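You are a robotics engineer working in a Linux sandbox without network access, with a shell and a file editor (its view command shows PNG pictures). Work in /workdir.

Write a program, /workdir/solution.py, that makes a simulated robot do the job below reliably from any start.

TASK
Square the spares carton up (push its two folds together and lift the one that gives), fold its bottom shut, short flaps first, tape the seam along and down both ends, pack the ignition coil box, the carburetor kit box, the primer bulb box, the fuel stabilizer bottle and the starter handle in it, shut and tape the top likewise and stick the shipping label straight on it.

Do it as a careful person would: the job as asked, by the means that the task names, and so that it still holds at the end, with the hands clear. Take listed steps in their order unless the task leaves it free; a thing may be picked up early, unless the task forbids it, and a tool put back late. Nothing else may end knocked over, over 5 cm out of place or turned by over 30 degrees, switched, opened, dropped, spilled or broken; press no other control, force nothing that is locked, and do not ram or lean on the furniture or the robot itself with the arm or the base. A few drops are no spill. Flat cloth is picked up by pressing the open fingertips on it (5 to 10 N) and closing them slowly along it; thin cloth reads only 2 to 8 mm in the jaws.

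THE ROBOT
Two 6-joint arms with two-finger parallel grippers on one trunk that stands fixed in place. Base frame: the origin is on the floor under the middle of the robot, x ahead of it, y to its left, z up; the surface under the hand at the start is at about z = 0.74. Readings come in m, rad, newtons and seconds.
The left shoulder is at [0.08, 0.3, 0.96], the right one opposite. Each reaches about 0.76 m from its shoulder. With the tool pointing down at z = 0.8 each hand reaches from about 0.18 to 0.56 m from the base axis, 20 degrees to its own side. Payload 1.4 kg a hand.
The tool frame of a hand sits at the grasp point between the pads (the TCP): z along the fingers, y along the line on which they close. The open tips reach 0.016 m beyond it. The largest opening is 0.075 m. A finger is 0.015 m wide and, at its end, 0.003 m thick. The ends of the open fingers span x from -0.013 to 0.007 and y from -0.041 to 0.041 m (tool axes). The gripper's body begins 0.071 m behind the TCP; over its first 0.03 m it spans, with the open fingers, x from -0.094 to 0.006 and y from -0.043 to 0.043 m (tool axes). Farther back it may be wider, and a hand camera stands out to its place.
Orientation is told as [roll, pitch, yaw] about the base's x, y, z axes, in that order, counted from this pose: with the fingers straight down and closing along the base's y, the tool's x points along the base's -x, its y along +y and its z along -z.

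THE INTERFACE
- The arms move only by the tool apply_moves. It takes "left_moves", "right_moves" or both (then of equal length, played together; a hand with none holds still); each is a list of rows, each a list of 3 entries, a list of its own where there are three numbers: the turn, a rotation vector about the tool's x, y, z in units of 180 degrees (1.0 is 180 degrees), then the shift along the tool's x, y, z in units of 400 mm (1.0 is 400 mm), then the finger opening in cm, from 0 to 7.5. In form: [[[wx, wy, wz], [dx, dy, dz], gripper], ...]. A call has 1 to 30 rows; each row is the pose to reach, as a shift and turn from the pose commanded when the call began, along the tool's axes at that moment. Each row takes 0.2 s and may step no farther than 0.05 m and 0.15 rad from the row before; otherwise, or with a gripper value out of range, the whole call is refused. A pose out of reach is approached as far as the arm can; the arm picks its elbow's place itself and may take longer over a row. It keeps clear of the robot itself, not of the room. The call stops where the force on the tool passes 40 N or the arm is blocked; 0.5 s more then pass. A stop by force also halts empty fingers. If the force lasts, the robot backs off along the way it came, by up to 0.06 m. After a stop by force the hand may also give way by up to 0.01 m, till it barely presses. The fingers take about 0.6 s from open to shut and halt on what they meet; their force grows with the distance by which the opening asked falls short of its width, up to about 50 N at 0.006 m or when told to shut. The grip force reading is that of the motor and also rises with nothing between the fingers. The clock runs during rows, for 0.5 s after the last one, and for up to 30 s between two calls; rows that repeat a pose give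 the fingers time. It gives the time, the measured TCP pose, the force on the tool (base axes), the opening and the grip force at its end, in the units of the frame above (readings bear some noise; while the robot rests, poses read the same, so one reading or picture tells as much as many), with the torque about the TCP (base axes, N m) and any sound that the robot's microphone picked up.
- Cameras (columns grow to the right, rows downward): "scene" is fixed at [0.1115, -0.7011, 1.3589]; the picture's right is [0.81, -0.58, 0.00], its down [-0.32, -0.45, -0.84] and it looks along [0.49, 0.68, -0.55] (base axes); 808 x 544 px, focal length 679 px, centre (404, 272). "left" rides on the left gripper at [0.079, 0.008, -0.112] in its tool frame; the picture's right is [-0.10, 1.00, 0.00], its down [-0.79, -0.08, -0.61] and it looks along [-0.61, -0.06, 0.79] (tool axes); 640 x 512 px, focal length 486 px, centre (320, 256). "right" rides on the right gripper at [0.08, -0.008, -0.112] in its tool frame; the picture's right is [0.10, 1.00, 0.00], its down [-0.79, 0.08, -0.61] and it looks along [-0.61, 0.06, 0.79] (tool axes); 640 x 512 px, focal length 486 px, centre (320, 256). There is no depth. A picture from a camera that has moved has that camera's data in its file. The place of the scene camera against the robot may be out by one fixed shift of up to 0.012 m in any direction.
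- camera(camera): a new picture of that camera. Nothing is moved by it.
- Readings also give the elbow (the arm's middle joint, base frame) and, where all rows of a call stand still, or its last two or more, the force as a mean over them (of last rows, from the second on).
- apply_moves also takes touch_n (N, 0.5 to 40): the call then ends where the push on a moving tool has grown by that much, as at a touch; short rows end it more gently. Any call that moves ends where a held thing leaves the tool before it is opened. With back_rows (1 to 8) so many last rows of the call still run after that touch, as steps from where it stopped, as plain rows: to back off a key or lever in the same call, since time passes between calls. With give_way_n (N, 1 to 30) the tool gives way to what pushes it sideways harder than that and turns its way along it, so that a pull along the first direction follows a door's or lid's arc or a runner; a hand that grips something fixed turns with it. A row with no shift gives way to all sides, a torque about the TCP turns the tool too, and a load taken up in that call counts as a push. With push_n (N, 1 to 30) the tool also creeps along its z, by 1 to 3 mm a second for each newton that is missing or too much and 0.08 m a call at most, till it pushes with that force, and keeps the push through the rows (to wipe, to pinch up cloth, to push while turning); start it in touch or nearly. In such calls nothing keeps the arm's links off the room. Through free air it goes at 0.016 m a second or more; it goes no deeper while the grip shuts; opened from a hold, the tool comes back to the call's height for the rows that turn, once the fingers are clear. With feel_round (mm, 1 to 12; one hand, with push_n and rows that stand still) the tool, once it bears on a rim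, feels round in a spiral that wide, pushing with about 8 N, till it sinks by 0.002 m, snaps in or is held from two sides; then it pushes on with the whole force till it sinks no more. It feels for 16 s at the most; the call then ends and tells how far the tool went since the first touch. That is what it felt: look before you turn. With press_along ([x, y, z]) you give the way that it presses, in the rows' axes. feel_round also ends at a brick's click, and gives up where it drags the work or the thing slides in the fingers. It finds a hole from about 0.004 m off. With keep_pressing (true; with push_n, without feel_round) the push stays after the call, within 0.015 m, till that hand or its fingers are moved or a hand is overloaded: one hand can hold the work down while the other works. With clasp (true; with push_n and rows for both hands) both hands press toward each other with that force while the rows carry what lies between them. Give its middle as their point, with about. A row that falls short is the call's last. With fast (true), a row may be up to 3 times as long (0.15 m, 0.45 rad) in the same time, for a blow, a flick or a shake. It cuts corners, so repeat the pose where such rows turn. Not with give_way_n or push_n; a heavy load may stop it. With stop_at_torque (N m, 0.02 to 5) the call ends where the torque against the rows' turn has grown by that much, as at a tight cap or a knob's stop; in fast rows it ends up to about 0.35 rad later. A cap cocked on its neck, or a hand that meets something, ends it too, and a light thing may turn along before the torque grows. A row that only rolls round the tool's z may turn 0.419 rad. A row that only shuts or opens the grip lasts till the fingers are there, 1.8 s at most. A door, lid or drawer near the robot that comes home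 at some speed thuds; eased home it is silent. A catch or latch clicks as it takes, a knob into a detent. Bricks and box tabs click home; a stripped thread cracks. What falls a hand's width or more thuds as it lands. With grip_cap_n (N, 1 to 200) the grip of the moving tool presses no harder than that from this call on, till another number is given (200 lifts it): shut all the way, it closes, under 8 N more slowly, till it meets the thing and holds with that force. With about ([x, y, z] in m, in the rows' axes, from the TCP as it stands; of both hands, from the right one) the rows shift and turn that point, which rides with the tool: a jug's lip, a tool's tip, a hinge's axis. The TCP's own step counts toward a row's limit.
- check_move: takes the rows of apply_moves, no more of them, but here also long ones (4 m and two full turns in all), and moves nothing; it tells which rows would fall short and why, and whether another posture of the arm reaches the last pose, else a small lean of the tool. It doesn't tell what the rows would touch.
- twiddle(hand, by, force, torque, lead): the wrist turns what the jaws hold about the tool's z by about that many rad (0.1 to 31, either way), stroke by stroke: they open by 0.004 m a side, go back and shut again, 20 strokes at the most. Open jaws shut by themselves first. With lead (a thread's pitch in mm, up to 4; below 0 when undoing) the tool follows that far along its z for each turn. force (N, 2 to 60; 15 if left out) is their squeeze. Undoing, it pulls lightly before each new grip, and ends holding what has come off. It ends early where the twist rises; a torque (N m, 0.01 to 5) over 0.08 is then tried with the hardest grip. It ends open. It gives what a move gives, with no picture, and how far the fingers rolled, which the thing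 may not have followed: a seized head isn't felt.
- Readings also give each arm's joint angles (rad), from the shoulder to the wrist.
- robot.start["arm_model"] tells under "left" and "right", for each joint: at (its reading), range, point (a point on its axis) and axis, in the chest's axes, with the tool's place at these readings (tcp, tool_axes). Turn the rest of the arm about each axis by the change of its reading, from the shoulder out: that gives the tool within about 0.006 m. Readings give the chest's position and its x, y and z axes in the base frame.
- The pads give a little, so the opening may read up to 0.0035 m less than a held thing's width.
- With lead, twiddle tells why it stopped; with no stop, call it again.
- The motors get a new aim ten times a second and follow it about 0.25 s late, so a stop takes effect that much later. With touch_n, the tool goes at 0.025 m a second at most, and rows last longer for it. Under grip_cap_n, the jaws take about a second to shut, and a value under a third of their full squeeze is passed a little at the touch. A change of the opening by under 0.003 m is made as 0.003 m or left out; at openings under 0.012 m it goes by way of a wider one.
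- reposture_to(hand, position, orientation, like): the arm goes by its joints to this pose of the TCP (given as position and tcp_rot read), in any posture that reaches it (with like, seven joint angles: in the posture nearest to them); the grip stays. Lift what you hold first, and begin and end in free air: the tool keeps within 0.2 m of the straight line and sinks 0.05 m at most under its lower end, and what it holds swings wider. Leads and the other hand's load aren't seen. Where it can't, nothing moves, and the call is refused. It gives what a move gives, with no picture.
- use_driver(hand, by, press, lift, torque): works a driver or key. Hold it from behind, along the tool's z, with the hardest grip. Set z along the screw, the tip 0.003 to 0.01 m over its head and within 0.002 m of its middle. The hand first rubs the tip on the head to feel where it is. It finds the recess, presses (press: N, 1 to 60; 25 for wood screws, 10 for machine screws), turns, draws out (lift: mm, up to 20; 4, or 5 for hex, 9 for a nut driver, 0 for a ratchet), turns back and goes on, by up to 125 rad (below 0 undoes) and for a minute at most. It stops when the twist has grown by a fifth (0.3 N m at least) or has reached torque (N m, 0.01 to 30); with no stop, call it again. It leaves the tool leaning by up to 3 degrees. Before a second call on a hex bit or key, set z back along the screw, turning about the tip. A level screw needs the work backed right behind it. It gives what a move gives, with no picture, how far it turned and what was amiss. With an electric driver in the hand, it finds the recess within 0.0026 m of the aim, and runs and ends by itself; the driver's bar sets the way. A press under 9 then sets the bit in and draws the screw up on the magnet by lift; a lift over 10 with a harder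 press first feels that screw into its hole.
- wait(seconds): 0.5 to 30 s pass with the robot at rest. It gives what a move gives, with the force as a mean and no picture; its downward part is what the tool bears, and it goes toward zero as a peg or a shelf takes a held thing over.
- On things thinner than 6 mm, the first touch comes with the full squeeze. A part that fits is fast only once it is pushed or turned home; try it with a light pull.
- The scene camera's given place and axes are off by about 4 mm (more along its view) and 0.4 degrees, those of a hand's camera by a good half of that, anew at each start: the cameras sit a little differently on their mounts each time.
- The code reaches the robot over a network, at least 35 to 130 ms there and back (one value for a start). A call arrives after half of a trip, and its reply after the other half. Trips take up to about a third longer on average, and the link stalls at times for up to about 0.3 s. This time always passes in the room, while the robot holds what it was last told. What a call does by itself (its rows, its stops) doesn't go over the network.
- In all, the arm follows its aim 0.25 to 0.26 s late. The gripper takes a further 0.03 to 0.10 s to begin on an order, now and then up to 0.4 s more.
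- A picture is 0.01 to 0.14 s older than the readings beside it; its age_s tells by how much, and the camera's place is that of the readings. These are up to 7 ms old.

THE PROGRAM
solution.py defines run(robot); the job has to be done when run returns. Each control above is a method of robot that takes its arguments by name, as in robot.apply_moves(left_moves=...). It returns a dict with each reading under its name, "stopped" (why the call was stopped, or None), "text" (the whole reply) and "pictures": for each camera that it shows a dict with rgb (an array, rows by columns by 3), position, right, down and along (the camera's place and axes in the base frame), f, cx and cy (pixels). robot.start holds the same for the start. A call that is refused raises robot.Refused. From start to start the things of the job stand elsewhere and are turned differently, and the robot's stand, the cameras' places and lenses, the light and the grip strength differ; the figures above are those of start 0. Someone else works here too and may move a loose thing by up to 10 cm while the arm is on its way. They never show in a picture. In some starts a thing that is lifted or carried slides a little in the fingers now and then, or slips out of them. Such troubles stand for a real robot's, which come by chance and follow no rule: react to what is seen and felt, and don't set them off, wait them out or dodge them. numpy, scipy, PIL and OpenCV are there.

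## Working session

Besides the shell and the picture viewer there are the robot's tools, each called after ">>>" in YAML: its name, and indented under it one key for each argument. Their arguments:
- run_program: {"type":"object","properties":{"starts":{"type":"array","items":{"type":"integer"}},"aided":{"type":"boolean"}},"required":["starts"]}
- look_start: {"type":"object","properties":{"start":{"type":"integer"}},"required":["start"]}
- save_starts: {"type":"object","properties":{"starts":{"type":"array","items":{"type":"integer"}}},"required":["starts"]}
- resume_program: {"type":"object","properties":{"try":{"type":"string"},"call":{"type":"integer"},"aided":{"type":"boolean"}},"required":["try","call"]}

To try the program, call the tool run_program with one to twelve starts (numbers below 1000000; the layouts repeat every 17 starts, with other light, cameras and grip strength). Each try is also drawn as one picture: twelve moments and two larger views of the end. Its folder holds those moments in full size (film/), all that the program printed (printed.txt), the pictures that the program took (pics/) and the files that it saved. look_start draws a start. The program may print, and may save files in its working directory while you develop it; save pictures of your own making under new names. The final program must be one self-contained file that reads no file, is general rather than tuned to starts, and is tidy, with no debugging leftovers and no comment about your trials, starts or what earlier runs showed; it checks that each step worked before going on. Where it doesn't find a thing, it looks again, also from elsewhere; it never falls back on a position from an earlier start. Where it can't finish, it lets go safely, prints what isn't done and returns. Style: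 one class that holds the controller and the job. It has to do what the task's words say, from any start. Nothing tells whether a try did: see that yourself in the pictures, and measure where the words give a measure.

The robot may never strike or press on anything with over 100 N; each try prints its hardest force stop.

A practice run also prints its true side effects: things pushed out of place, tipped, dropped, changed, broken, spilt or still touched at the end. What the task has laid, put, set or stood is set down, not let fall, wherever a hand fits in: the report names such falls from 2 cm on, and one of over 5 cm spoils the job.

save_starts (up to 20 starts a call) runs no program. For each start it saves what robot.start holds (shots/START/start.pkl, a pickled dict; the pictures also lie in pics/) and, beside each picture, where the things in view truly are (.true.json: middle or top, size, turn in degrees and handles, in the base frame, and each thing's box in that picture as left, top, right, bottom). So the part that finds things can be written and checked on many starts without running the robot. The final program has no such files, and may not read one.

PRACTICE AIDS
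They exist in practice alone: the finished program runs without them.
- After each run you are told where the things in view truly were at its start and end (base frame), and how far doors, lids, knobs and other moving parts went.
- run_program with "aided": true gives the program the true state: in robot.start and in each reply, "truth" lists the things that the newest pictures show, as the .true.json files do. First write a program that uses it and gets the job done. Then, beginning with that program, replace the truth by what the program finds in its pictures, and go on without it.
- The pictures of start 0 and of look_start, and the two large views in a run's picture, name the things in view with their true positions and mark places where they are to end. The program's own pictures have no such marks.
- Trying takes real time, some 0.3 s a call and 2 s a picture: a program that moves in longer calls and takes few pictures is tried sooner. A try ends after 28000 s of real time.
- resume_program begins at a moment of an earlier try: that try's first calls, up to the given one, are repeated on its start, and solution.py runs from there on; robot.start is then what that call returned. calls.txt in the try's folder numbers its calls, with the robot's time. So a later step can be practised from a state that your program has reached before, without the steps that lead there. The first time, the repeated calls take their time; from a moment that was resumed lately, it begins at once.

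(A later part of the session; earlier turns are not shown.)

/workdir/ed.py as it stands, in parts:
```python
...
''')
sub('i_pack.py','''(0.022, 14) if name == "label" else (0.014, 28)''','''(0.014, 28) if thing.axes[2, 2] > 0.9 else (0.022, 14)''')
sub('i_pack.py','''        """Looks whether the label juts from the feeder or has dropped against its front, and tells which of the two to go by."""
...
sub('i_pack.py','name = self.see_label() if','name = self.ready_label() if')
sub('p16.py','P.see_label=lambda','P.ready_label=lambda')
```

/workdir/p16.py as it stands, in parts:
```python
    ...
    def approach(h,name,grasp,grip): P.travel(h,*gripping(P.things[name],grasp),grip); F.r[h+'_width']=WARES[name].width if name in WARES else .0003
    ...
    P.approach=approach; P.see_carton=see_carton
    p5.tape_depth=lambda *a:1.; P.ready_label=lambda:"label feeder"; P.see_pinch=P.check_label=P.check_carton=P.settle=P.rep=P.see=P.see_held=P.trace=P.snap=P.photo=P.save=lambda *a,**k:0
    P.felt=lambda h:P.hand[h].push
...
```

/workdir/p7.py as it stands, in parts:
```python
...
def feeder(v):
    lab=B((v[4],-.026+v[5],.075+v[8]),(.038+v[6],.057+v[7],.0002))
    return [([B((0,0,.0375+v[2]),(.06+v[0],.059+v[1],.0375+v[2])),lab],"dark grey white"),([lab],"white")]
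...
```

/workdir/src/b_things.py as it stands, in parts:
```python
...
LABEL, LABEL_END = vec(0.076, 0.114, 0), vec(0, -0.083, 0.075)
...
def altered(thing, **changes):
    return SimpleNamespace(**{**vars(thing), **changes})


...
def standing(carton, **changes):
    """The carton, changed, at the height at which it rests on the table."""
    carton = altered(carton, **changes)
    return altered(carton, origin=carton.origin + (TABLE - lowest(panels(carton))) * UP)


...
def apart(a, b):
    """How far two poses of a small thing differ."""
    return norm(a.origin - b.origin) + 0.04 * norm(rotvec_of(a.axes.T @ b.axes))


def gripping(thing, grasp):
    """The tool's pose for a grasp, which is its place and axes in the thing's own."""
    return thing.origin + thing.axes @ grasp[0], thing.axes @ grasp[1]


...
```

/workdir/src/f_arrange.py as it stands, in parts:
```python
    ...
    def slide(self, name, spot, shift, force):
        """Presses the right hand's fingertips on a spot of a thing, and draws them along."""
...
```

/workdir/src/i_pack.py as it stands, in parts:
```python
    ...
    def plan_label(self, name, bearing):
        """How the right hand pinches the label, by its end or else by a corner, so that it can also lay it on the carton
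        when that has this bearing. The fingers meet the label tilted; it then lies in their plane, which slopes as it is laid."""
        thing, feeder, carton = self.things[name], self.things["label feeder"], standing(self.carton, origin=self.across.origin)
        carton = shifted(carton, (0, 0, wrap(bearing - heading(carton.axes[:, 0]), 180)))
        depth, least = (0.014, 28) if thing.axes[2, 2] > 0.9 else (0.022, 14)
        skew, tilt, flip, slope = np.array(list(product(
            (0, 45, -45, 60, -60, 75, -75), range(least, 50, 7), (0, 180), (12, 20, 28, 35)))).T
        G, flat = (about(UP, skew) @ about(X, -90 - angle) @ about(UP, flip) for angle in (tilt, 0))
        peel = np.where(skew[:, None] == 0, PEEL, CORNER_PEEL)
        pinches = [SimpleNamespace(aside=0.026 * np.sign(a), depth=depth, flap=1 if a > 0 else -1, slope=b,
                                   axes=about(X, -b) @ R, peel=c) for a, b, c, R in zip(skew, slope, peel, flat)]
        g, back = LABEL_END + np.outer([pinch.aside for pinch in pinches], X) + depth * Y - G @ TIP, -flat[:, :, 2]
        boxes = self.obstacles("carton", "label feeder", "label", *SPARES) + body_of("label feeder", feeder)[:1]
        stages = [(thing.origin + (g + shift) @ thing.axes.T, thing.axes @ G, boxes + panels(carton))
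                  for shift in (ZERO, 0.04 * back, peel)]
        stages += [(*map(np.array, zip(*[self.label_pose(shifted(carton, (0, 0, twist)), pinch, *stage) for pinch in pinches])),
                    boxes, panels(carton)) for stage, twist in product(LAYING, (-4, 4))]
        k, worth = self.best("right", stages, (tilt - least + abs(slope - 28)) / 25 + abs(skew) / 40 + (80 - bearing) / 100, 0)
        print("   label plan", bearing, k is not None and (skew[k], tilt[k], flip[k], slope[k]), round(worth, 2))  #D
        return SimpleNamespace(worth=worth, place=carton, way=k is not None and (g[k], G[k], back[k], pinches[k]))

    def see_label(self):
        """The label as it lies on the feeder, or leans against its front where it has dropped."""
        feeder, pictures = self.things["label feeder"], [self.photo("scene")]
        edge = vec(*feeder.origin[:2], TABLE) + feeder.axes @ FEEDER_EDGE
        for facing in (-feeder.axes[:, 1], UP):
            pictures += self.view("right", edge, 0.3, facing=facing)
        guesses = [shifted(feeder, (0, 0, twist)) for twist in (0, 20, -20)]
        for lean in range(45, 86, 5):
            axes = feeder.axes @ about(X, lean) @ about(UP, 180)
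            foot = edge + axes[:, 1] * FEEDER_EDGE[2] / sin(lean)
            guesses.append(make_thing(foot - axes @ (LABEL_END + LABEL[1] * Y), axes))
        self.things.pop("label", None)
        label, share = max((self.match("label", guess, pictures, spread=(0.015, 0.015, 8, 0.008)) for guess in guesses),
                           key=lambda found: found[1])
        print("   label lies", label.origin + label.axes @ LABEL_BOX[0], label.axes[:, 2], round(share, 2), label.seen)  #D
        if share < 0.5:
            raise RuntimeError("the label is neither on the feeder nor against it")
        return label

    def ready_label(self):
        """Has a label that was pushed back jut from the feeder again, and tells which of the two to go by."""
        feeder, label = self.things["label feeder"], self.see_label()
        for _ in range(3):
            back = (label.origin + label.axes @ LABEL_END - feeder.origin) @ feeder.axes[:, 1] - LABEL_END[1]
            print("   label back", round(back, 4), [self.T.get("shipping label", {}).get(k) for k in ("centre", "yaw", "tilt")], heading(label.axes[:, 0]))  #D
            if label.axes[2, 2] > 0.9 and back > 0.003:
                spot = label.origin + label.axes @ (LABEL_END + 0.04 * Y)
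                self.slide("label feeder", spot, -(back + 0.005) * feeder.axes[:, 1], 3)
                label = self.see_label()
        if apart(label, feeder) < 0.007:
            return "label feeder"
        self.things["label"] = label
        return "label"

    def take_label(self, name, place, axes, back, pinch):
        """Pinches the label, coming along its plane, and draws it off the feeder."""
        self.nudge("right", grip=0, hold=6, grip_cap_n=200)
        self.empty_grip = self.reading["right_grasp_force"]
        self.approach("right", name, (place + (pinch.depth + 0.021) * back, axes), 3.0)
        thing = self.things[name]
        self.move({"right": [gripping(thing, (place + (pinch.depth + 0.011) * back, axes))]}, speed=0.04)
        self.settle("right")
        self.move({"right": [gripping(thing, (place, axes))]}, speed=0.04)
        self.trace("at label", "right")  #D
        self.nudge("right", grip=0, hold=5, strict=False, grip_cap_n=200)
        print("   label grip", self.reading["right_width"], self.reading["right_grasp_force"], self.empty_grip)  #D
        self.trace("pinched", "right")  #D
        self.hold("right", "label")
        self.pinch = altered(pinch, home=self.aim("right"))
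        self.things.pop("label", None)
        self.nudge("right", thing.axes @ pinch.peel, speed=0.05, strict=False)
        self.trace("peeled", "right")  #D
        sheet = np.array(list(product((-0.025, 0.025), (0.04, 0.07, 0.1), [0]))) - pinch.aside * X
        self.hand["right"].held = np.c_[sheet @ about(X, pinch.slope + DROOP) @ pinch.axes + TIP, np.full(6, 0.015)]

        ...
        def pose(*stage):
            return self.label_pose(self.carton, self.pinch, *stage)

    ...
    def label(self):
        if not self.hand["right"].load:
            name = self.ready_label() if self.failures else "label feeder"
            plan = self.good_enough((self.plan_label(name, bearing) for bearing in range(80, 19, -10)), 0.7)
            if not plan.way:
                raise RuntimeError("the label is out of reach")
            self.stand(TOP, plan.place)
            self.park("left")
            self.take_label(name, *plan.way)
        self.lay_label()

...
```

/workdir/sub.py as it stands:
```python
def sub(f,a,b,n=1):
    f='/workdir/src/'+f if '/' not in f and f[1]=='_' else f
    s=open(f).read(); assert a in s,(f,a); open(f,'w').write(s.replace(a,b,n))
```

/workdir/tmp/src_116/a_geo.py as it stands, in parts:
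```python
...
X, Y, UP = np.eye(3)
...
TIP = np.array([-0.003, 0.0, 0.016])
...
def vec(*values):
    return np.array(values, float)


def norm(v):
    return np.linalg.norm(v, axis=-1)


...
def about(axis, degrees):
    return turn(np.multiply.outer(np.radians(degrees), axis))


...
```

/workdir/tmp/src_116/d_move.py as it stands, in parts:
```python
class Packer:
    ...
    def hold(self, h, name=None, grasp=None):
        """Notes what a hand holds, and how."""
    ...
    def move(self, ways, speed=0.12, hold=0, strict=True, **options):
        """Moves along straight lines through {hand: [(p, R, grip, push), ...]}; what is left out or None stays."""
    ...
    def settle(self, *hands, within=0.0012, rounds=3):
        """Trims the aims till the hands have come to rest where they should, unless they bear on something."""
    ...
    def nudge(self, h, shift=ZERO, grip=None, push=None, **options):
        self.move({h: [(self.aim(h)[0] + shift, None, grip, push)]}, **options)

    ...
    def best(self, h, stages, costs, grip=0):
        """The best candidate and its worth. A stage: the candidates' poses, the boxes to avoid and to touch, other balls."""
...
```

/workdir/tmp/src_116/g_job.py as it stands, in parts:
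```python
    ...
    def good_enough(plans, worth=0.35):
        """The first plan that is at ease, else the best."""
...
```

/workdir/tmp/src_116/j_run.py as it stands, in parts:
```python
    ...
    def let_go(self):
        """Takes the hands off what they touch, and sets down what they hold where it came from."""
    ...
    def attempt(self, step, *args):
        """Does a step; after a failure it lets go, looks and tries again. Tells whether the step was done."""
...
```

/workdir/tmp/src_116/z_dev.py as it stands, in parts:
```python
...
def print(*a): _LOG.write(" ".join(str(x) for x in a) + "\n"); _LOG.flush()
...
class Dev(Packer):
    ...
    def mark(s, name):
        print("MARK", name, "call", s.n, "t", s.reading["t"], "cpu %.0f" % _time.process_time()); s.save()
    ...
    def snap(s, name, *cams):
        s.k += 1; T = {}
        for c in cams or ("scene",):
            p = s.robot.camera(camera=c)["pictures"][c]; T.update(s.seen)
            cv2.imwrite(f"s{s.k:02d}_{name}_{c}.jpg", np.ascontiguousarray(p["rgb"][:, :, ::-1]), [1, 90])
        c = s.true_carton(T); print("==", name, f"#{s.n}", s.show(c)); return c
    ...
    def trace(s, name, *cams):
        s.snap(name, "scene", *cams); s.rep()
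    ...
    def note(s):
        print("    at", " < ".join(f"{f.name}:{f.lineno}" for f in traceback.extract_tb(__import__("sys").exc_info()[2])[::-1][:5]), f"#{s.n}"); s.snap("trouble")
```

View /workdir/v/a.png

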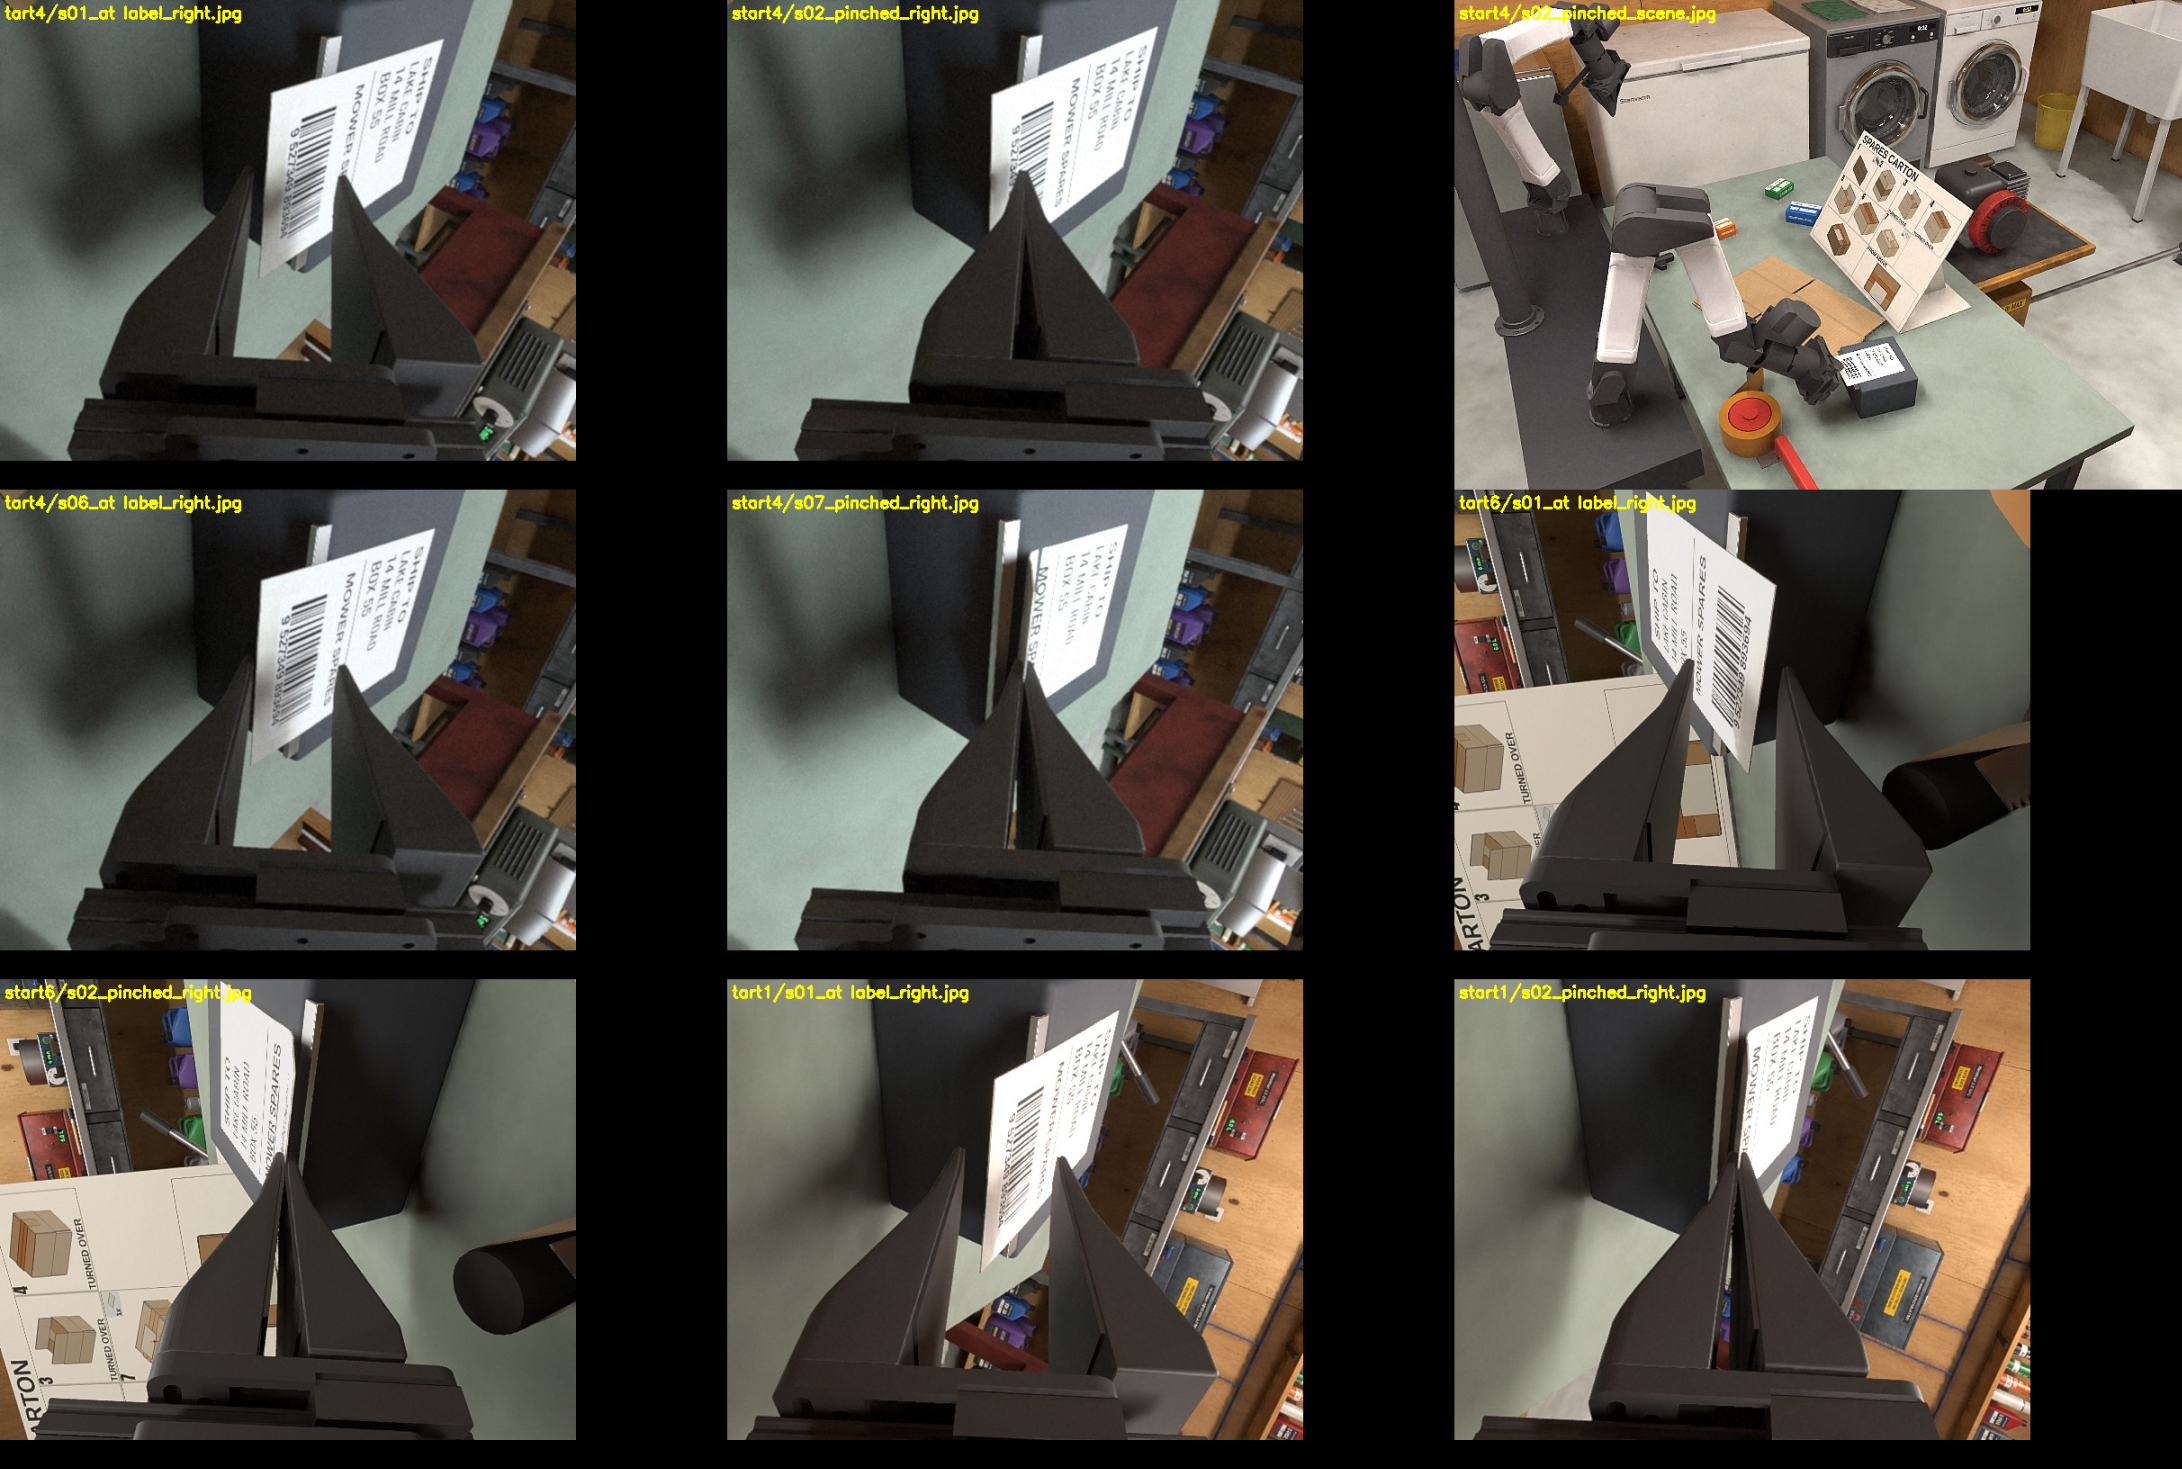

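```bash
cd /workdir && python3 - <<'EOF'
from sub import sub
sub('i_pack.py','''        depth, least = (0.014, 28) if thing.axes[2, 2] > 0.9 else (0.022, 14)
        skew, tilt, flip, slope = np.array(list(product(
            (0, 45, -45, 60, -60, 75, -75), range(least, 50, 7), (0, 180), (12, 20, 28, 35)))).T
''','''        depths, least = ((0.014, 0.011, 0.008)[:3 if name == "label" else 1], 28) if thing.axes[2, 2] > 0.9 else ((0.022,), 14)
        corners = [(0.026 * side, side * skew) for side in (1, -1) for skew in (0, 45, 60, 75)[name != "label":]]
        aside, skew, depth, tilt, flip, slope = np.array([(*spot, *rest) for spot, *rest in product(
            [(0, 0), *corners], depths, range(least, 50, 7), (0, 180), (12, 20, 28, 35))]).T
''')
sub('i_pack.py','''        pinches = [SimpleNamespace(aside=0.026 * np.sign(a), depth=depth, flap=1 if a > 0 else -1, slope=b,
                                   axes=about(X, -b) @ R, peel=c) for a, b, c, R in zip(skew, slope, peel, flat)]
        g, back = LABEL_END + np.outer([pinch.aside for pinch in pinches], X) + depth * Y - G @ TIP, -flat[:, :, 2]
''','''        pinches = [SimpleNamespace(aside=aside[k], depth=depth[k], flap=1 if skew[k] > 0 else -1, slope=slope[k],
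                                   axes=about(X, -slope[k]) @ R, peel=peel[k]) for k, R in enumerate(flat)]
        g, back = LABEL_END + np.outer(aside, X) + np.outer(depth, Y) - G @ TIP, -flat[:, :, 2]
''')
sub('i_pack.py','''        k, worth = self.best("right", stages, (tilt - least + abs(slope - 28)) / 25 + abs(skew) / 40 + (80 - bearing) / 100, 0)
        print("   label plan", bearing, k is not None and (skew[k], tilt[k], flip[k], slope[k]), round(worth, 2))  #D
''','''        costs = (tilt - least + abs(slope - 28)) / 25 + abs(skew) / 40 + 8 * abs(aside) + 100 * (depths[0] - depth)
        k, worth = self.best("right", stages, costs + (80 - bearing) / 100, 0)
        print("   label plan", bearing, k is not None and vec(1e3 * aside[k], 1e3 * depth[k], skew[k], tilt[k], flip[k], slope[k]), round(worth, 2))  #D
''')
s=open('src/i_pack.py').read()
a=s.index('    def ready_label'); b=s.index('        self.trace("at label"')
s=s[:a]+'''    def take_label(self, name, place, axes, back, pinch):
        """Pinches the label, coming along its plane, and draws it off the feeder.

        The lower finger lifts the label's end and stays there while the fingers close, or it would push the label back."""
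        def under(rise, opening):
            return *gripping(thing, (place + 0.002 * back + rise * UP + opening / 2 * upward, axes)), 100 * opening

        upward = axes[:, 1] * np.sign(axes[2, 1])
        wide = 0.027 / upward[2]
        self.nudge("right", grip=0, hold=6, grip_cap_n=200)
        self.empty_grip = self.reading["right_grasp_force"]
        self.approach("right", name, (place + (pinch.depth + 0.021) * back, axes), 100 * wide)
        thing = self.things[name]
        self.move({"right": [gripping(thing, (place + (pinch.depth + 0.011) * back - 0.0025 * UP, axes))]}, speed=0.04)
        self.settle("right")
        self.move({"right": [under(-0.016, wide)]}, speed=0.04, hold=1)
        self.trace("under", "right")  #D
        self.move({"right": [under(0.001, opening) for opening in np.linspace(wide, 0.013, 5)]}, speed=0.02, hold=1, strict=False)
'''+s[b:]
s=s.replace('''        """The label as it lies on the feeder, or leans against its front where it has dropped."""
''','''        """Looks whether the label lies in its place on the feeder, has shifted there or has dropped against the front, and
        tells which of the two to go by."""
''').replace('''        return label

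''','''        if apart(label, feeder) < 0.006:
            return "label feeder"
        self.things["label"] = label
        return "label"

''').replace('self.ready_label()','self.see_label()')
open('src/i_pack.py','w').write(s)
sub('p16.py','P.ready_label=lambda','P.see_label=lambda')
EOF
cat > e52.py <<'EOF'
def lab(d, tag): t = d.T.get("shipping label", {}); print(tag, t.get("centre"), t.get("yaw"), t.get("tilt"), "feeder", d.T.get("label feeder", {}).get("centre"))
def fetch(d, first):
    for d.failures in range(first, 4):
        try:
            name = d.see_label() if d.failures else "label feeder"; print("GO BY", name)
            plan = d.good_enough((d.plan_label(name, bearing) for bearing in range(80, 19, -10)), 0.7)
            print("PLAN", vars(plan.way[3])["aside"], plan.way[3].depth, "tilt", np.degrees(np.arcsin(-plan.way[1][2, 2])).round())
            d.take_label(name, *plan.way); print("TAKEN"); d.snap("taken", "right"); lab(d, "HELD")
            p, R = d.pose("right"); t = d.T["shipping label"]; print("   tip to middle", norm(p + R @ TIP - t["centre"]).round(4)); return
        except RuntimeError as e:
            print("Trouble", e); d.note(); d.let_go(); lab(d, "LIES")
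def lay(d, inward, twist):
    f = d.things["label feeder"]; p, R = d.pinch.home
    tip = p + R @ TIP; R = about(UP, twist) @ R
    tip = f.origin + f.axes @ (LABEL_END + vec(d.pinch.aside, 0.016 + inward, 0.009))
    p = tip - R @ TIP
    d.move({"right": [(p + 0.04 * UP, R), (p, R)]}, speed=0.05, strict=False); d.settle("right"); d.hold("right")
    d.nudge("right", grip=1.5, hold=3); d.nudge("right", -0.035 * f.axes[:, 1] + 0.008 * UP, speed=0.05)
    d.trace("back", "right"); lab(d, "LAID BACK"); d.mark("laid")
def run(robot):
    d = Dev(robot)
    try:
        d.attempt(d.begin); d.mark("begun")
        d.carton = standing(altered(d.across, flaps=np.full((2, 4), 90.0)))
        d.see_carton = lambda: []
        lab(d, "START"); fetch(d, 0); d.mark("taken")
        lay(d, 0.012, 0); fetch(d, 1)
        lay(d, 0.014, -15); fetch(d, 1)
        lay(d, 0.014, 0); f = d.things["label feeder"]
        d.slide("label feeder", f.origin + f.axes @ (LABEL_END + vec(0, 0.06, 0)), -0.02 * f.axes[:, 1], 8); d.trace("slid", "right"); lab(d, "SLID")
    except Exception: print(traceback.format_exc()[-900:])
    d.snap("end")
EOF
./b2.sh e52.py; sed -n '/def plan_label/,/def see_pinch/p' src/i_pack.py | grep -v '#D'; ./p16.sh 4 15
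```

```text
    def plan_label(self, name, bearing):
        """How the right hand pinches the label, by its end or else by a corner, so that it can also lay it on the carton
        when that has this bearing. The fingers meet the label tilted; it then lies in their plane, which slopes as it is laid."""
        thing, feeder, carton = self.things[name], self.things["label feeder"], standing(self.carton, origin=self.across.origin)
        carton = shifted(carton, (0, 0, wrap(bearing - heading(carton.axes[:, 0]), 180)))
        depths, least = ((0.014, 0.011, 0.008)[:3 if name == "label" else 1], 28) if thing.axes[2, 2] > 0.9 else ((0.022,), 14)
        corners = [(0.026 * side, side * skew) for side in (1, -1) for skew in (0, 45, 60, 75)[name != "label":]]
        aside, skew, depth, tilt, flip, slope = np.array([(*spot, *rest) for spot, *rest in product(
            [(0, 0), *corners], depths, range(least, 50, 7), (0, 180), (12, 20, 28, 35))]).T
        G, flat = (about(UP, skew) @ about(X, -90 - angle) @ about(UP, flip) for angle in (tilt, 0))
        peel = np.where(skew[:, None] == 0, PEEL, CORNER_PEEL)
        pinches = [SimpleNamespace(aside=aside[k], depth=depth[k], flap=1 if skew[k] > 0 else -1, slope=slope[k],
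                                   axes=about(X, -slope[k]) @ R, peel=peel[k]) for k, R in enumerate(flat)]
        g, back = LABEL_END + np.outer(aside, X) + np.outer(depth, Y) - G @ TIP, -flat[:, :, 2]
        boxes = self.obstacles("carton", "label feeder", "label", *SPARES) + body_of("label feeder", feeder)[:1]
        stages = [(thing.origin + (g + shift) @ thing.axes.T, thing.axes @ G, boxes + panels(carton))
                  for shift in (ZERO, 0.04 * back, peel)]
        stages += [(*map(np.array, zip(*[self.label_pose(shifted(carton, (0, 0, twist)), pinch, *stage) for pinch in pinches])),
                    boxes, panels(carton)) for stage, twist in product(LAYING, (-4, 4))]
        costs = (tilt - least + abs(slope - 28)) / 25 + abs(skew) / 40 + 8 * abs(aside) + 100 * (depths[0] - depth)
        k, worth = self.best("right", stages, costs + (80 - bearing) / 100, 0)
        return SimpleNamespace(worth=worth, place=carton, way=k is not None and (g[k], G[k], back[k], pinches[k]))

    def see_label(self):
        """Looks whether the label lies in its place on the feeder, has shifted there or has dropped against the front, and
        tells which of the two to go by."""
        feeder, pictures = self.things["label feeder"], [self.photo("scene")]
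        edge = vec(*feeder.origin[:2], TABLE) + feeder.axes @ FEEDER_EDGE
        for facing in (-feeder.axes[:, 1], UP):
            pictures += self.view("right", edge, 0.3, facing=facing)
        guesses = [shifted(feeder, (0, 0, twist)) for twist in (0, 20, -20)]
        for lean in range(45, 86, 5):
            axes = feeder.axes @ about(X, lean) @ about(UP, 180)
            foot = edge + axes[:, 1] * FEEDER_EDGE[2] / sin(lean)
            guesses.append(make_thing(foot - axes @ (LABEL_END + LABEL[1] * Y), axes))
        self.things.pop("label", None)
        label, share = max((self.match("label", guess, pictures, spread=(0.015, 0.015, 8, 0.008)) for guess in guesses),
                           key=lambda found: found[1])
        if share < 0.5:
            raise RuntimeError("the label is neither on the feeder nor against it")
        if apart(label, feeder) < 0.006:
            return "label feeder"
        self.things["label"] = label
        return "label"

    def take_label(self, name, place, axes, back, pinch):
        """Pinches the label, coming along its plane, and draws it off the feeder.

        The lower finger lifts the label's end and stays there while the fingers close, or it would push the label back."""
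        def under(rise, opening):
            return *gripping(thing, (place + 0.002 * back + rise * UP + opening / 2 * upward, axes)), 100 * opening

        upward = axes[:, 1] * np.sign(axes[2, 1])
        wide = 0.027 / upward[2]
        self.nudge("right", grip=0, hold=6, grip_cap_n=200)
        self.empty_grip = self.reading["right_grasp_force"]
        self.approach("right", name, (place + (pinch.depth + 0.021) * back, axes), 100 * wide)
        thing = self.things[name]
        self.move({"right": [gripping(thing, (place + (pinch.depth + 0.011) * back - 0.0025 * UP, axes))]}, speed=0.04)
        self.settle("right")
        self.move({"right": [under(-0.016, wide)]}, speed=0.04, hold=1)
        self.move({"right": [under(0.001, opening) for opening in np.linspace(wide, 0.013, 5)]}, speed=0.02, hold=1, strict=False)
        self.nudge("right", grip=0, hold=5, strict=False, grip_cap_n=200)
        self.hold("right", "label")
        self.pinch = altered(pinch, home=self.aim("right"))
        self.things.pop("label", None)
        self.nudge("right", thing.axes @ pinch.peel, speed=0.05, strict=False)
        sheet = np.array(list(product((-0.025, 0.025), (0.04, 0.07, 0.1), [0]))) - pinch.aside * X
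        self.hand["right"].held = np.c_[sheet @ about(X, pinch.slope + DROOP) @ pinch.axes + TIP, np.full(6, 0.015)]

    def see_pinch(self):
4 t 917.7 cpu 54
15 t 1091.9 cpu 53
```

>>> run_program:
  starts: [4,12,15,157]
  aided: true

```text
start 4: the program ran to its end; ended at 331 s after 183 calls; force stops 0; side effects: none; picture: runs/119_start4/film.png
truly, at the start (base frame, m): spares carton middle [0.443, -0.014, 0.742], turned -71.0 degrees; ignition coil box middle [0.669, 0.243, 0.758], turned 135.0 degrees; spares carton inside top [0.403, -0.028, 0.818], turned -71.0 degrees; carburetor kit box middle [0.671, 0.404, 0.752], turned -152.0 degrees; primer bulb box middle [0.454, 0.275, 0.756], turned -168.0 degrees; fuel stabilizer bottle middle [0.295, 0.397, 0.753], turned -147.0 degrees; starter handle middle [0.269, 0.21, 0.75], turned 7.0 degrees; shipping label middle [0.495, -0.359, 0.815], turned -100.0 degrees; spares carton front bottom flap middle [0.361, -0.042, 0.742], turned to 0.0 degrees (shut 90.0, open 0.0); spares carton left bottom flap middle [0.355, -0.013, 0.748], turned to 0.0 degrees (shut 90.0, open 0.0); spares carton back bottom flap middle [0.409, -0.184, 0.751], turned to 0.0 degrees (shut 90.0, open 0.0); spares carton left wall middle [0.433, 0.014, 0.748], turned to 2.0 degrees (shut 90.0, open 0.0); spares carton right bottom flap middle [0.423, -0.211, 0.744], turned to -0.0 degrees (shut 90.0, open 0.0); spares carton back wall middle [0.491, -0.156, 0.751], turned to 178.0 degrees (shut 90.0, open 0.0); spares carton left top flap middle [0.511, 0.041, 0.748], turned to 0.0 degrees (shut 90.0, open 0.0); spares carton front top flap middle [0.524, 0.014, 0.742], turned to 0.0 degrees (shut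 90.0, open 0.0)
truly, at the end (base frame, m): ignition coil box middle [0.669, 0.243, 0.758], turned 135.0 degrees; spares carton inside top [0.403, -0.028, 0.818], turned -71.0 degrees; carburetor kit box middle [0.671, 0.404, 0.752], turned -152.0 degrees; fuel stabilizer bottle middle [0.295, 0.397, 0.753], turned -147.0 degrees; starter handle middle [0.269, 0.21, 0.75], turned 7.0 degrees; shipping label middle [0.514, -0.371, 0.815], turned -112.0 degrees; label feeder middle [0.52, -0.363, 0.777], turned -100.0 degrees; spares carton right bottom flap middle [0.423, -0.211, 0.744], turned to -0.0 degrees (shut 90.0, open 0.0); spares carton right wall middle [0.501, -0.185, 0.744], turned to 2.0 degrees (shut 90.0, open 0.0); spares carton back bottom flap middle [0.409, -0.184, 0.751], turned to 0.0 degrees (shut 90.0, open 0.0); spares carton back wall middle [0.491, -0.156, 0.751], turned to 178.0 degrees (shut 90.0, open 0.0); red tape gun middle [0.283, -0.389, 0.769], turned 92.0 degrees; spares carton right top flap middle [0.579, -0.158, 0.744], turned to -0.0 degrees (shut 90.0, open 0.0); spares carton back top flap middle [0.573, -0.128, 0.751], turned to 0.0 degrees (shut 90.0, open 0.0); spares carton front bottom flap middle [0.361, -0.042, 0.742], turned to 0.0 degrees (shut 90.0, open 0.0); spares carton front top flap middle [0.524, 0.014, 0.742], turned to 0.0 degrees (shut 90.0, open 0.0)
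truly, parts that move: spares carton front bottom flap turns from 90 (shut) to 0 (open) degrees: 0 at the start, 0 to 0 on the way, 0 at the end; spares carton left bottom flap turns from 90 (shut) to 0 (open) degrees: 0 at the start, 0 to 0 on the way, 0 at the end; spares carton back bottom flap turns from 90 (shut) to 0 (open) degrees: 0 at the start, 0 to 0 on the way, 0 at the end; spares carton left wall turns from 90 (shut) to 0 (open) degrees: 2 at the start, 2 to 2 on the way, 2 at the end; spares carton right bottom flap turns from 90 (shut) to 0 (open) degrees: -0 at the start, -0 to -0 on the way, -0 at the end; spares carton back wall turns from 90 (shut) to 0 (open) degrees: 178 at the start, 178 to 178 on the way, 178 at the end; spares carton left top flap turns from 90 (shut) to 0 (open) degrees: 0 at the start, 0 to 0 on the way, 0 at the end; spares carton front top flap turns from 90 (shut) to 0 (open) degrees: 0 at the start, 0 to 0 on the way, 0 at the end

start 12: the program ran to its end; ended at 428 s after 214 calls; force stops 0; side effects: none; picture: runs/119_start12/film.png
truly, at the start (base frame, m): spares carton middle [0.388, 0.091, 0.742], turned -84.0 degrees; ignition coil box middle [0.239, 0.435, 0.758], turned -26.0 degrees; spares carton inside top [0.346, 0.087, 0.818], turned -84.0 degrees; carburetor kit box middle [0.579, 0.285, 0.752], turned -11.0 degrees; primer bulb box middle [0.475, 0.264, 0.756], turned 150.0 degrees; fuel stabilizer bottle middle [0.408, 0.419, 0.753], turned 40.0 degrees; starter handle middle [0.287, 0.279, 0.75], turned -57.0 degrees; shipping label middle [0.423, -0.383, 0.815], turned -61.0 degrees; red tape gun middle [0.248, -0.333, 0.769], turned 94.0 degrees; label feeder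 middle [0.445, -0.371, 0.777], turned -61.0 degrees; spares carton left bottom flap middle [0.303, 0.112, 0.748], turned to 0.0 degrees (shut 90.0, open 0.0); spares carton left wall middle [0.384, 0.121, 0.748], turned to 2.0 degrees (shut 90.0, open 0.0); spares carton front bottom flap middle [0.302, 0.082, 0.742], turned to 0.0 degrees (shut 90.0, open 0.0); spares carton left top flap middle [0.466, 0.131, 0.748], turned to 0.0 degrees (shut 90.0, open 0.0); spares carton front top flap middle [0.474, 0.101, 0.742], turned to 0.0 degrees (shut 90.0, open 0.0); spares carton right bottom flap middle [0.326, -0.097, 0.744], turned to -0.0 degrees (shut 90.0, open 0.0)
truly, at the end (base frame, m): spares carton middle [0.388, 0.091, 0.742], turned -84.0 degrees; ignition coil box middle [0.239, 0.435, 0.758], turned -26.0 degrees; spares carton inside top [0.346, 0.087, 0.818], turned -84.0 degrees; carburetor kit box middle [0.579, 0.285, 0.752], turned -11.0 degrees; primer bulb box middle [0.475, 0.264, 0.756], turned 150.0 degrees; fuel stabilizer bottle middle [0.408, 0.419, 0.753], turned 40.0 degrees; starter handle middle [0.287, 0.279, 0.75], turned -57.0 degrees; shipping label middle [0.443, -0.378, 0.815], turned -72.0 degrees; label feeder middle [0.446, -0.371, 0.777], turned -61.0 degrees; red tape gun middle [0.248, -0.333, 0.769], turned 94.0 degrees; spares carton back bottom flap middle [0.319, -0.067, 0.751], turned to 0.0 degrees (shut 90.0, open 0.0); spares carton back wall middle [0.405, -0.058, 0.751], turned to 178.0 degrees (shut 90.0, open 0.0); spares carton right top flap middle [0.49, -0.078, 0.744], turned to -0.0 degrees (shut 90.0, open 0.0); spares carton back top flap middle [0.491, -0.048, 0.751], turned to 0.0 degrees (shut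 90.0, open 0.0)
truly, parts that move: spares carton left bottom flap turns from 90 (shut) to 0 (open) degrees: 0 at the start, 0 to 0 on the way, 0 at the end; spares carton left wall turns from 90 (shut) to 0 (open) degrees: 2 at the start, 2 to 2 on the way, 2 at the end; spares carton front bottom flap turns from 90 (shut) to 0 (open) degrees: 0 at the start, 0 to 0 on the way, 0 at the end; spares carton left top flap turns from 90 (shut) to 0 (open) degrees: 0 at the start, 0 to 0 on the way, 0 at the end; spares carton front top flap turns from 90 (shut) to 0 (open) degrees: 0 at the start, 0 to 0 on the way, 0 at the end; spares carton right bottom flap turns from 90 (shut) to 0 (open) degrees: -0 at the start, -0 to -0 on the way, -0 at the end; spares carton back bottom flap turns from 90 (shut) to 0 (open) degrees: 0 at the start, 0 to 0 on the way, 0 at the end; spares carton right wall turns from 90 (shut) to 0 (open) degrees: 2 at the start, 2 to 2 on the way, 2 at the end

start 15: the program ran to its end; ended at 258 s after 130 calls; force stops 0; side effects: none; picture: runs/119_start15/film.png
truly, at the start (base frame, m): spares carton middle [0.301, -0.247, 0.742], turned -125.0 degrees; ignition coil box middle [0.477, -0.168, 0.758], turned 41.0 degrees; spares carton inside top [0.266, -0.223, 0.818], turned -125.0 degrees; carburetor kit box middle [0.6, -0.028, 0.752], turned 48.0 degrees; primer bulb box middle [0.513, 0.047, 0.756], turned 43.0 degrees; fuel stabilizer bottle middle [0.357, 0.067, 0.753], turned -119.0 degrees; starter handle middle [0.368, -0.039, 0.75], turned 42.0 degrees; shipping label middle [0.053, -0.526, 0.815], turned -157.0 degrees; spares carton back top flap middle [0.287, -0.419, 0.751], turned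 to 0.0 degrees (shut 90.0, open 0.0); spares carton back wall middle [0.216, -0.37, 0.751], turned to 178.0 degrees (shut 90.0, open 0.0); spares carton front top flap middle [0.372, -0.296, 0.742], turned to 0.0 degrees (shut 90.0, open 0.0); spares carton back bottom flap middle [0.145, -0.321, 0.751], turned to 0.0 degrees (shut 90.0, open 0.0); spares carton left top flap middle [0.386, -0.269, 0.748], turned to 0.0 degrees (shut 90.0, open 0.0); spares carton left wall middle [0.318, -0.222, 0.748], turned to 2.0 degrees (shut 90.0, open 0.0); leaflet middle [0.486, -0.49, 0.873], turned -137.0 degrees; spares carton front bottom flap middle [0.23, -0.198, 0.742], turned to 0.0 degrees (shut 90.0, open 0.0)
truly, at the end (base frame, m): spares carton middle [0.301, -0.247, 0.742], turned -125.0 degrees; ignition coil box middle [0.477, -0.168, 0.758], turned 41.0 degrees; spares carton inside top [0.266, -0.223, 0.818], turned -125.0 degrees; carburetor kit box middle [0.6, -0.028, 0.752], turned 48.0 degrees; primer bulb box middle [0.513, 0.047, 0.756], turned 43.0 degrees; fuel stabilizer bottle middle [0.357, 0.067, 0.753], turned -119.0 degrees; starter handle middle [0.368, -0.039, 0.75], turned 42.0 degrees; shipping label middle [0.059, -0.529, 0.815], turned -155.0 degrees; label feeder middle [0.063, -0.55, 0.777], turned -157.0 degrees; red tape gun middle [-0.172, -0.53, 0.769], turned 48.0 degrees; spares carton back bottom flap middle [0.145, -0.321, 0.751], turned to 0.0 degrees (shut 90.0, open 0.0); spares carton back wall middle [0.216, -0.37, 0.751], turned to 178.0 degrees (shut 90.0, open 0.0); spares carton back top flap middle [0.287, -0.419, 0.751], turned to 0.0 degrees (shut 90.0, open 0.0); spares carton front bottom flap middle [0.23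, -0.198, 0.742], turned to 0.0 degrees (shut 90.0, open 0.0); spares carton left bottom flap middle [0.25, -0.175, 0.748], turned to 0.0 degrees (shut 90.0, open 0.0); spares carton left wall middle [0.318, -0.222, 0.748], turned to 2.0 degrees (shut 90.0, open 0.0)
truly, parts that move: spares carton back top flap turns from 90 (shut) to 0 (open) degrees: 0 at the start, 0 to 0 on the way, 0 at the end; spares carton back wall turns from 90 (shut) to 0 (open) degrees: 178 at the start, 178 to 178 on the way, 178 at the end; spares carton front top flap turns from 90 (shut) to 0 (open) degrees: 0 at the start, 0 to 0 on the way, 0 at the end; spares carton back bottom flap turns from 90 (shut) to 0 (open) degrees: 0 at the start, 0 to 0 on the way, 0 at the end; spares carton left top flap turns from 90 (shut) to 0 (open) degrees: 0 at the start, 0 to 0 on the way, 0 at the end; spares carton left wall turns from 90 (shut) to 0 (open) degrees: 2 at the start, 2 to 2 on the way, 2 at the end; spares carton front bottom flap turns from 90 (shut) to 0 (open) degrees: 0 at the start, 0 to 0 on the way, 0 at the end; spares carton right wall turns from 90 (shut) to 0 (open) degrees: 2 at the start, 2 to 2 on the way, 2 at the end

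start 157: the program ran to its end; ended at 313 s after 179 calls; force stops 0; side effects: none; picture: runs/119_start157/film.png
truly, at the start (base frame, m): spares carton middle [0.443, -0.014, 0.742], turned -71.0 degrees; ignition coil box middle [0.669, 0.243, 0.758], turned 135.0 degrees; spares carton inside top [0.403, -0.028, 0.818], turned -71.0 degrees; carburetor kit box middle [0.671, 0.404, 0.752], turned -152.0 degrees; primer bulb box middle [0.454, 0.275, 0.756], turned -168.0 degrees; fuel stabilizer bottle middle [0.295, 0.397, 0.753], turned -147.0 degrees; starter handle middle [0.269, 0.21, 0.75], turned 7.0 degrees; shipping label middle [0.495, -0.359, 0.815], turned -100.0 degrees; spares carton front bottom flap middle [0.361, -0.042, 0.742], turned to 0.0 degrees (shut 90.0, open 0.0); spares carton left bottom flap middle [0.355, -0.013, 0.748], turned to 0.0 degrees (shut 90.0, open 0.0); spares carton back bottom flap middle [0.409, -0.184, 0.751], turned to 0.0 degrees (shut 90.0, open 0.0); spares carton left wall middle [0.433, 0.014, 0.748], turned to 2.0 degrees (shut 90.0, open 0.0); spares carton back wall middle [0.491, -0.156, 0.751], turned to 178.0 degrees (shut 90.0, open 0.0); spares carton left top flap middle [0.511, 0.041, 0.748], turned to 0.0 degrees (shut 90.0, open 0.0); spares carton front top flap middle [0.524, 0.014, 0.742], turned to 0.0 degrees (shut 90.0, open 0.0); spares carton back top flap middle [0.573, -0.128, 0.751], turned to 0.0 degrees (shut 90.0, open 0.0)
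truly, at the end (base frame, m): spares carton middle [0.443, -0.014, 0.742], turned -71.0 degrees; ignition coil box middle [0.669, 0.243, 0.758], turned 135.0 degrees; spares carton inside top [0.403, -0.028, 0.818], turned -71.0 degrees; carburetor kit box middle [0.671, 0.404, 0.752], turned -152.0 degrees; primer bulb box middle [0.454, 0.275, 0.756], turned -168.0 degrees; fuel stabilizer bottle middle [0.295, 0.397, 0.753], turned -147.0 degrees; starter handle middle [0.269, 0.21, 0.75], turned 7.0 degrees; shipping label middle [0.513, -0.361, 0.815], turned -101.0 degrees; label feeder middle [0.52, -0.363, 0.777], turned -100.0 degrees; spares carton right bottom flap middle [0.423, -0.211, 0.744], turned to -0.0 degrees (shut 90.0, open 0.0); spares carton back bottom flap middle [0.409, -0.184, 0.751], turned to 0.0 degrees (shut 90.0, open 0.0); red tape gun middle [0.283, -0.389, 0.769], turned 92.0 degrees; spares carton back wall middle [0.491, -0.156, 0.751], turned to 178.0 degrees (shut 90.0, open 0.0); spares carton back top flap middle [0.573, -0.128, 0.751], turned to 0.0 degrees (shut 90.0, open 0.0); spares carton front bottom flap middle [0.361, -0.042, 0.742], turned to 0.0 degrees (shut 90.0, open 0.0); spares carton left bottom flap middle [0.355, -0.013, 0.748], turned to 0.0 degrees (shut 90.0, open 0.0)
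truly, parts that move: spares carton front bottom flap turns from 90 (shut) to 0 (open) degrees: 0 at the start, 0 to 0 on the way, 0 at the end; spares carton left bottom flap turns from 90 (shut) to 0 (open) degrees: 0 at the start, 0 to 0 on the way, 0 at the end; spares carton back bottom flap turns from 90 (shut) to 0 (open) degrees: 0 at the start, 0 to 0 on the way, 0 at the end; spares carton left wall turns from 90 (shut) to 0 (open) degrees: 2 at the start, 2 to 2 on the way, 2 at the end; spares carton back wall turns from 90 (shut) to 0 (open) degrees: 178 at the start, 178 to 178 on the way, 178 at the end; spares carton left top flap turns from 90 (shut) to 0 (open) degrees: 0 at the start, 0 to 0 on the way, 0 at the end; spares carton front top flap turns from 90 (shut) to 0 (open) degrees: 0 at the start, 0 to 0 on the way, 0 at the end; spares carton back top flap turns from 90 (shut) to 0 (open) degrees: 0 at the start, 0 to 0 on the way, 0 at the end
```

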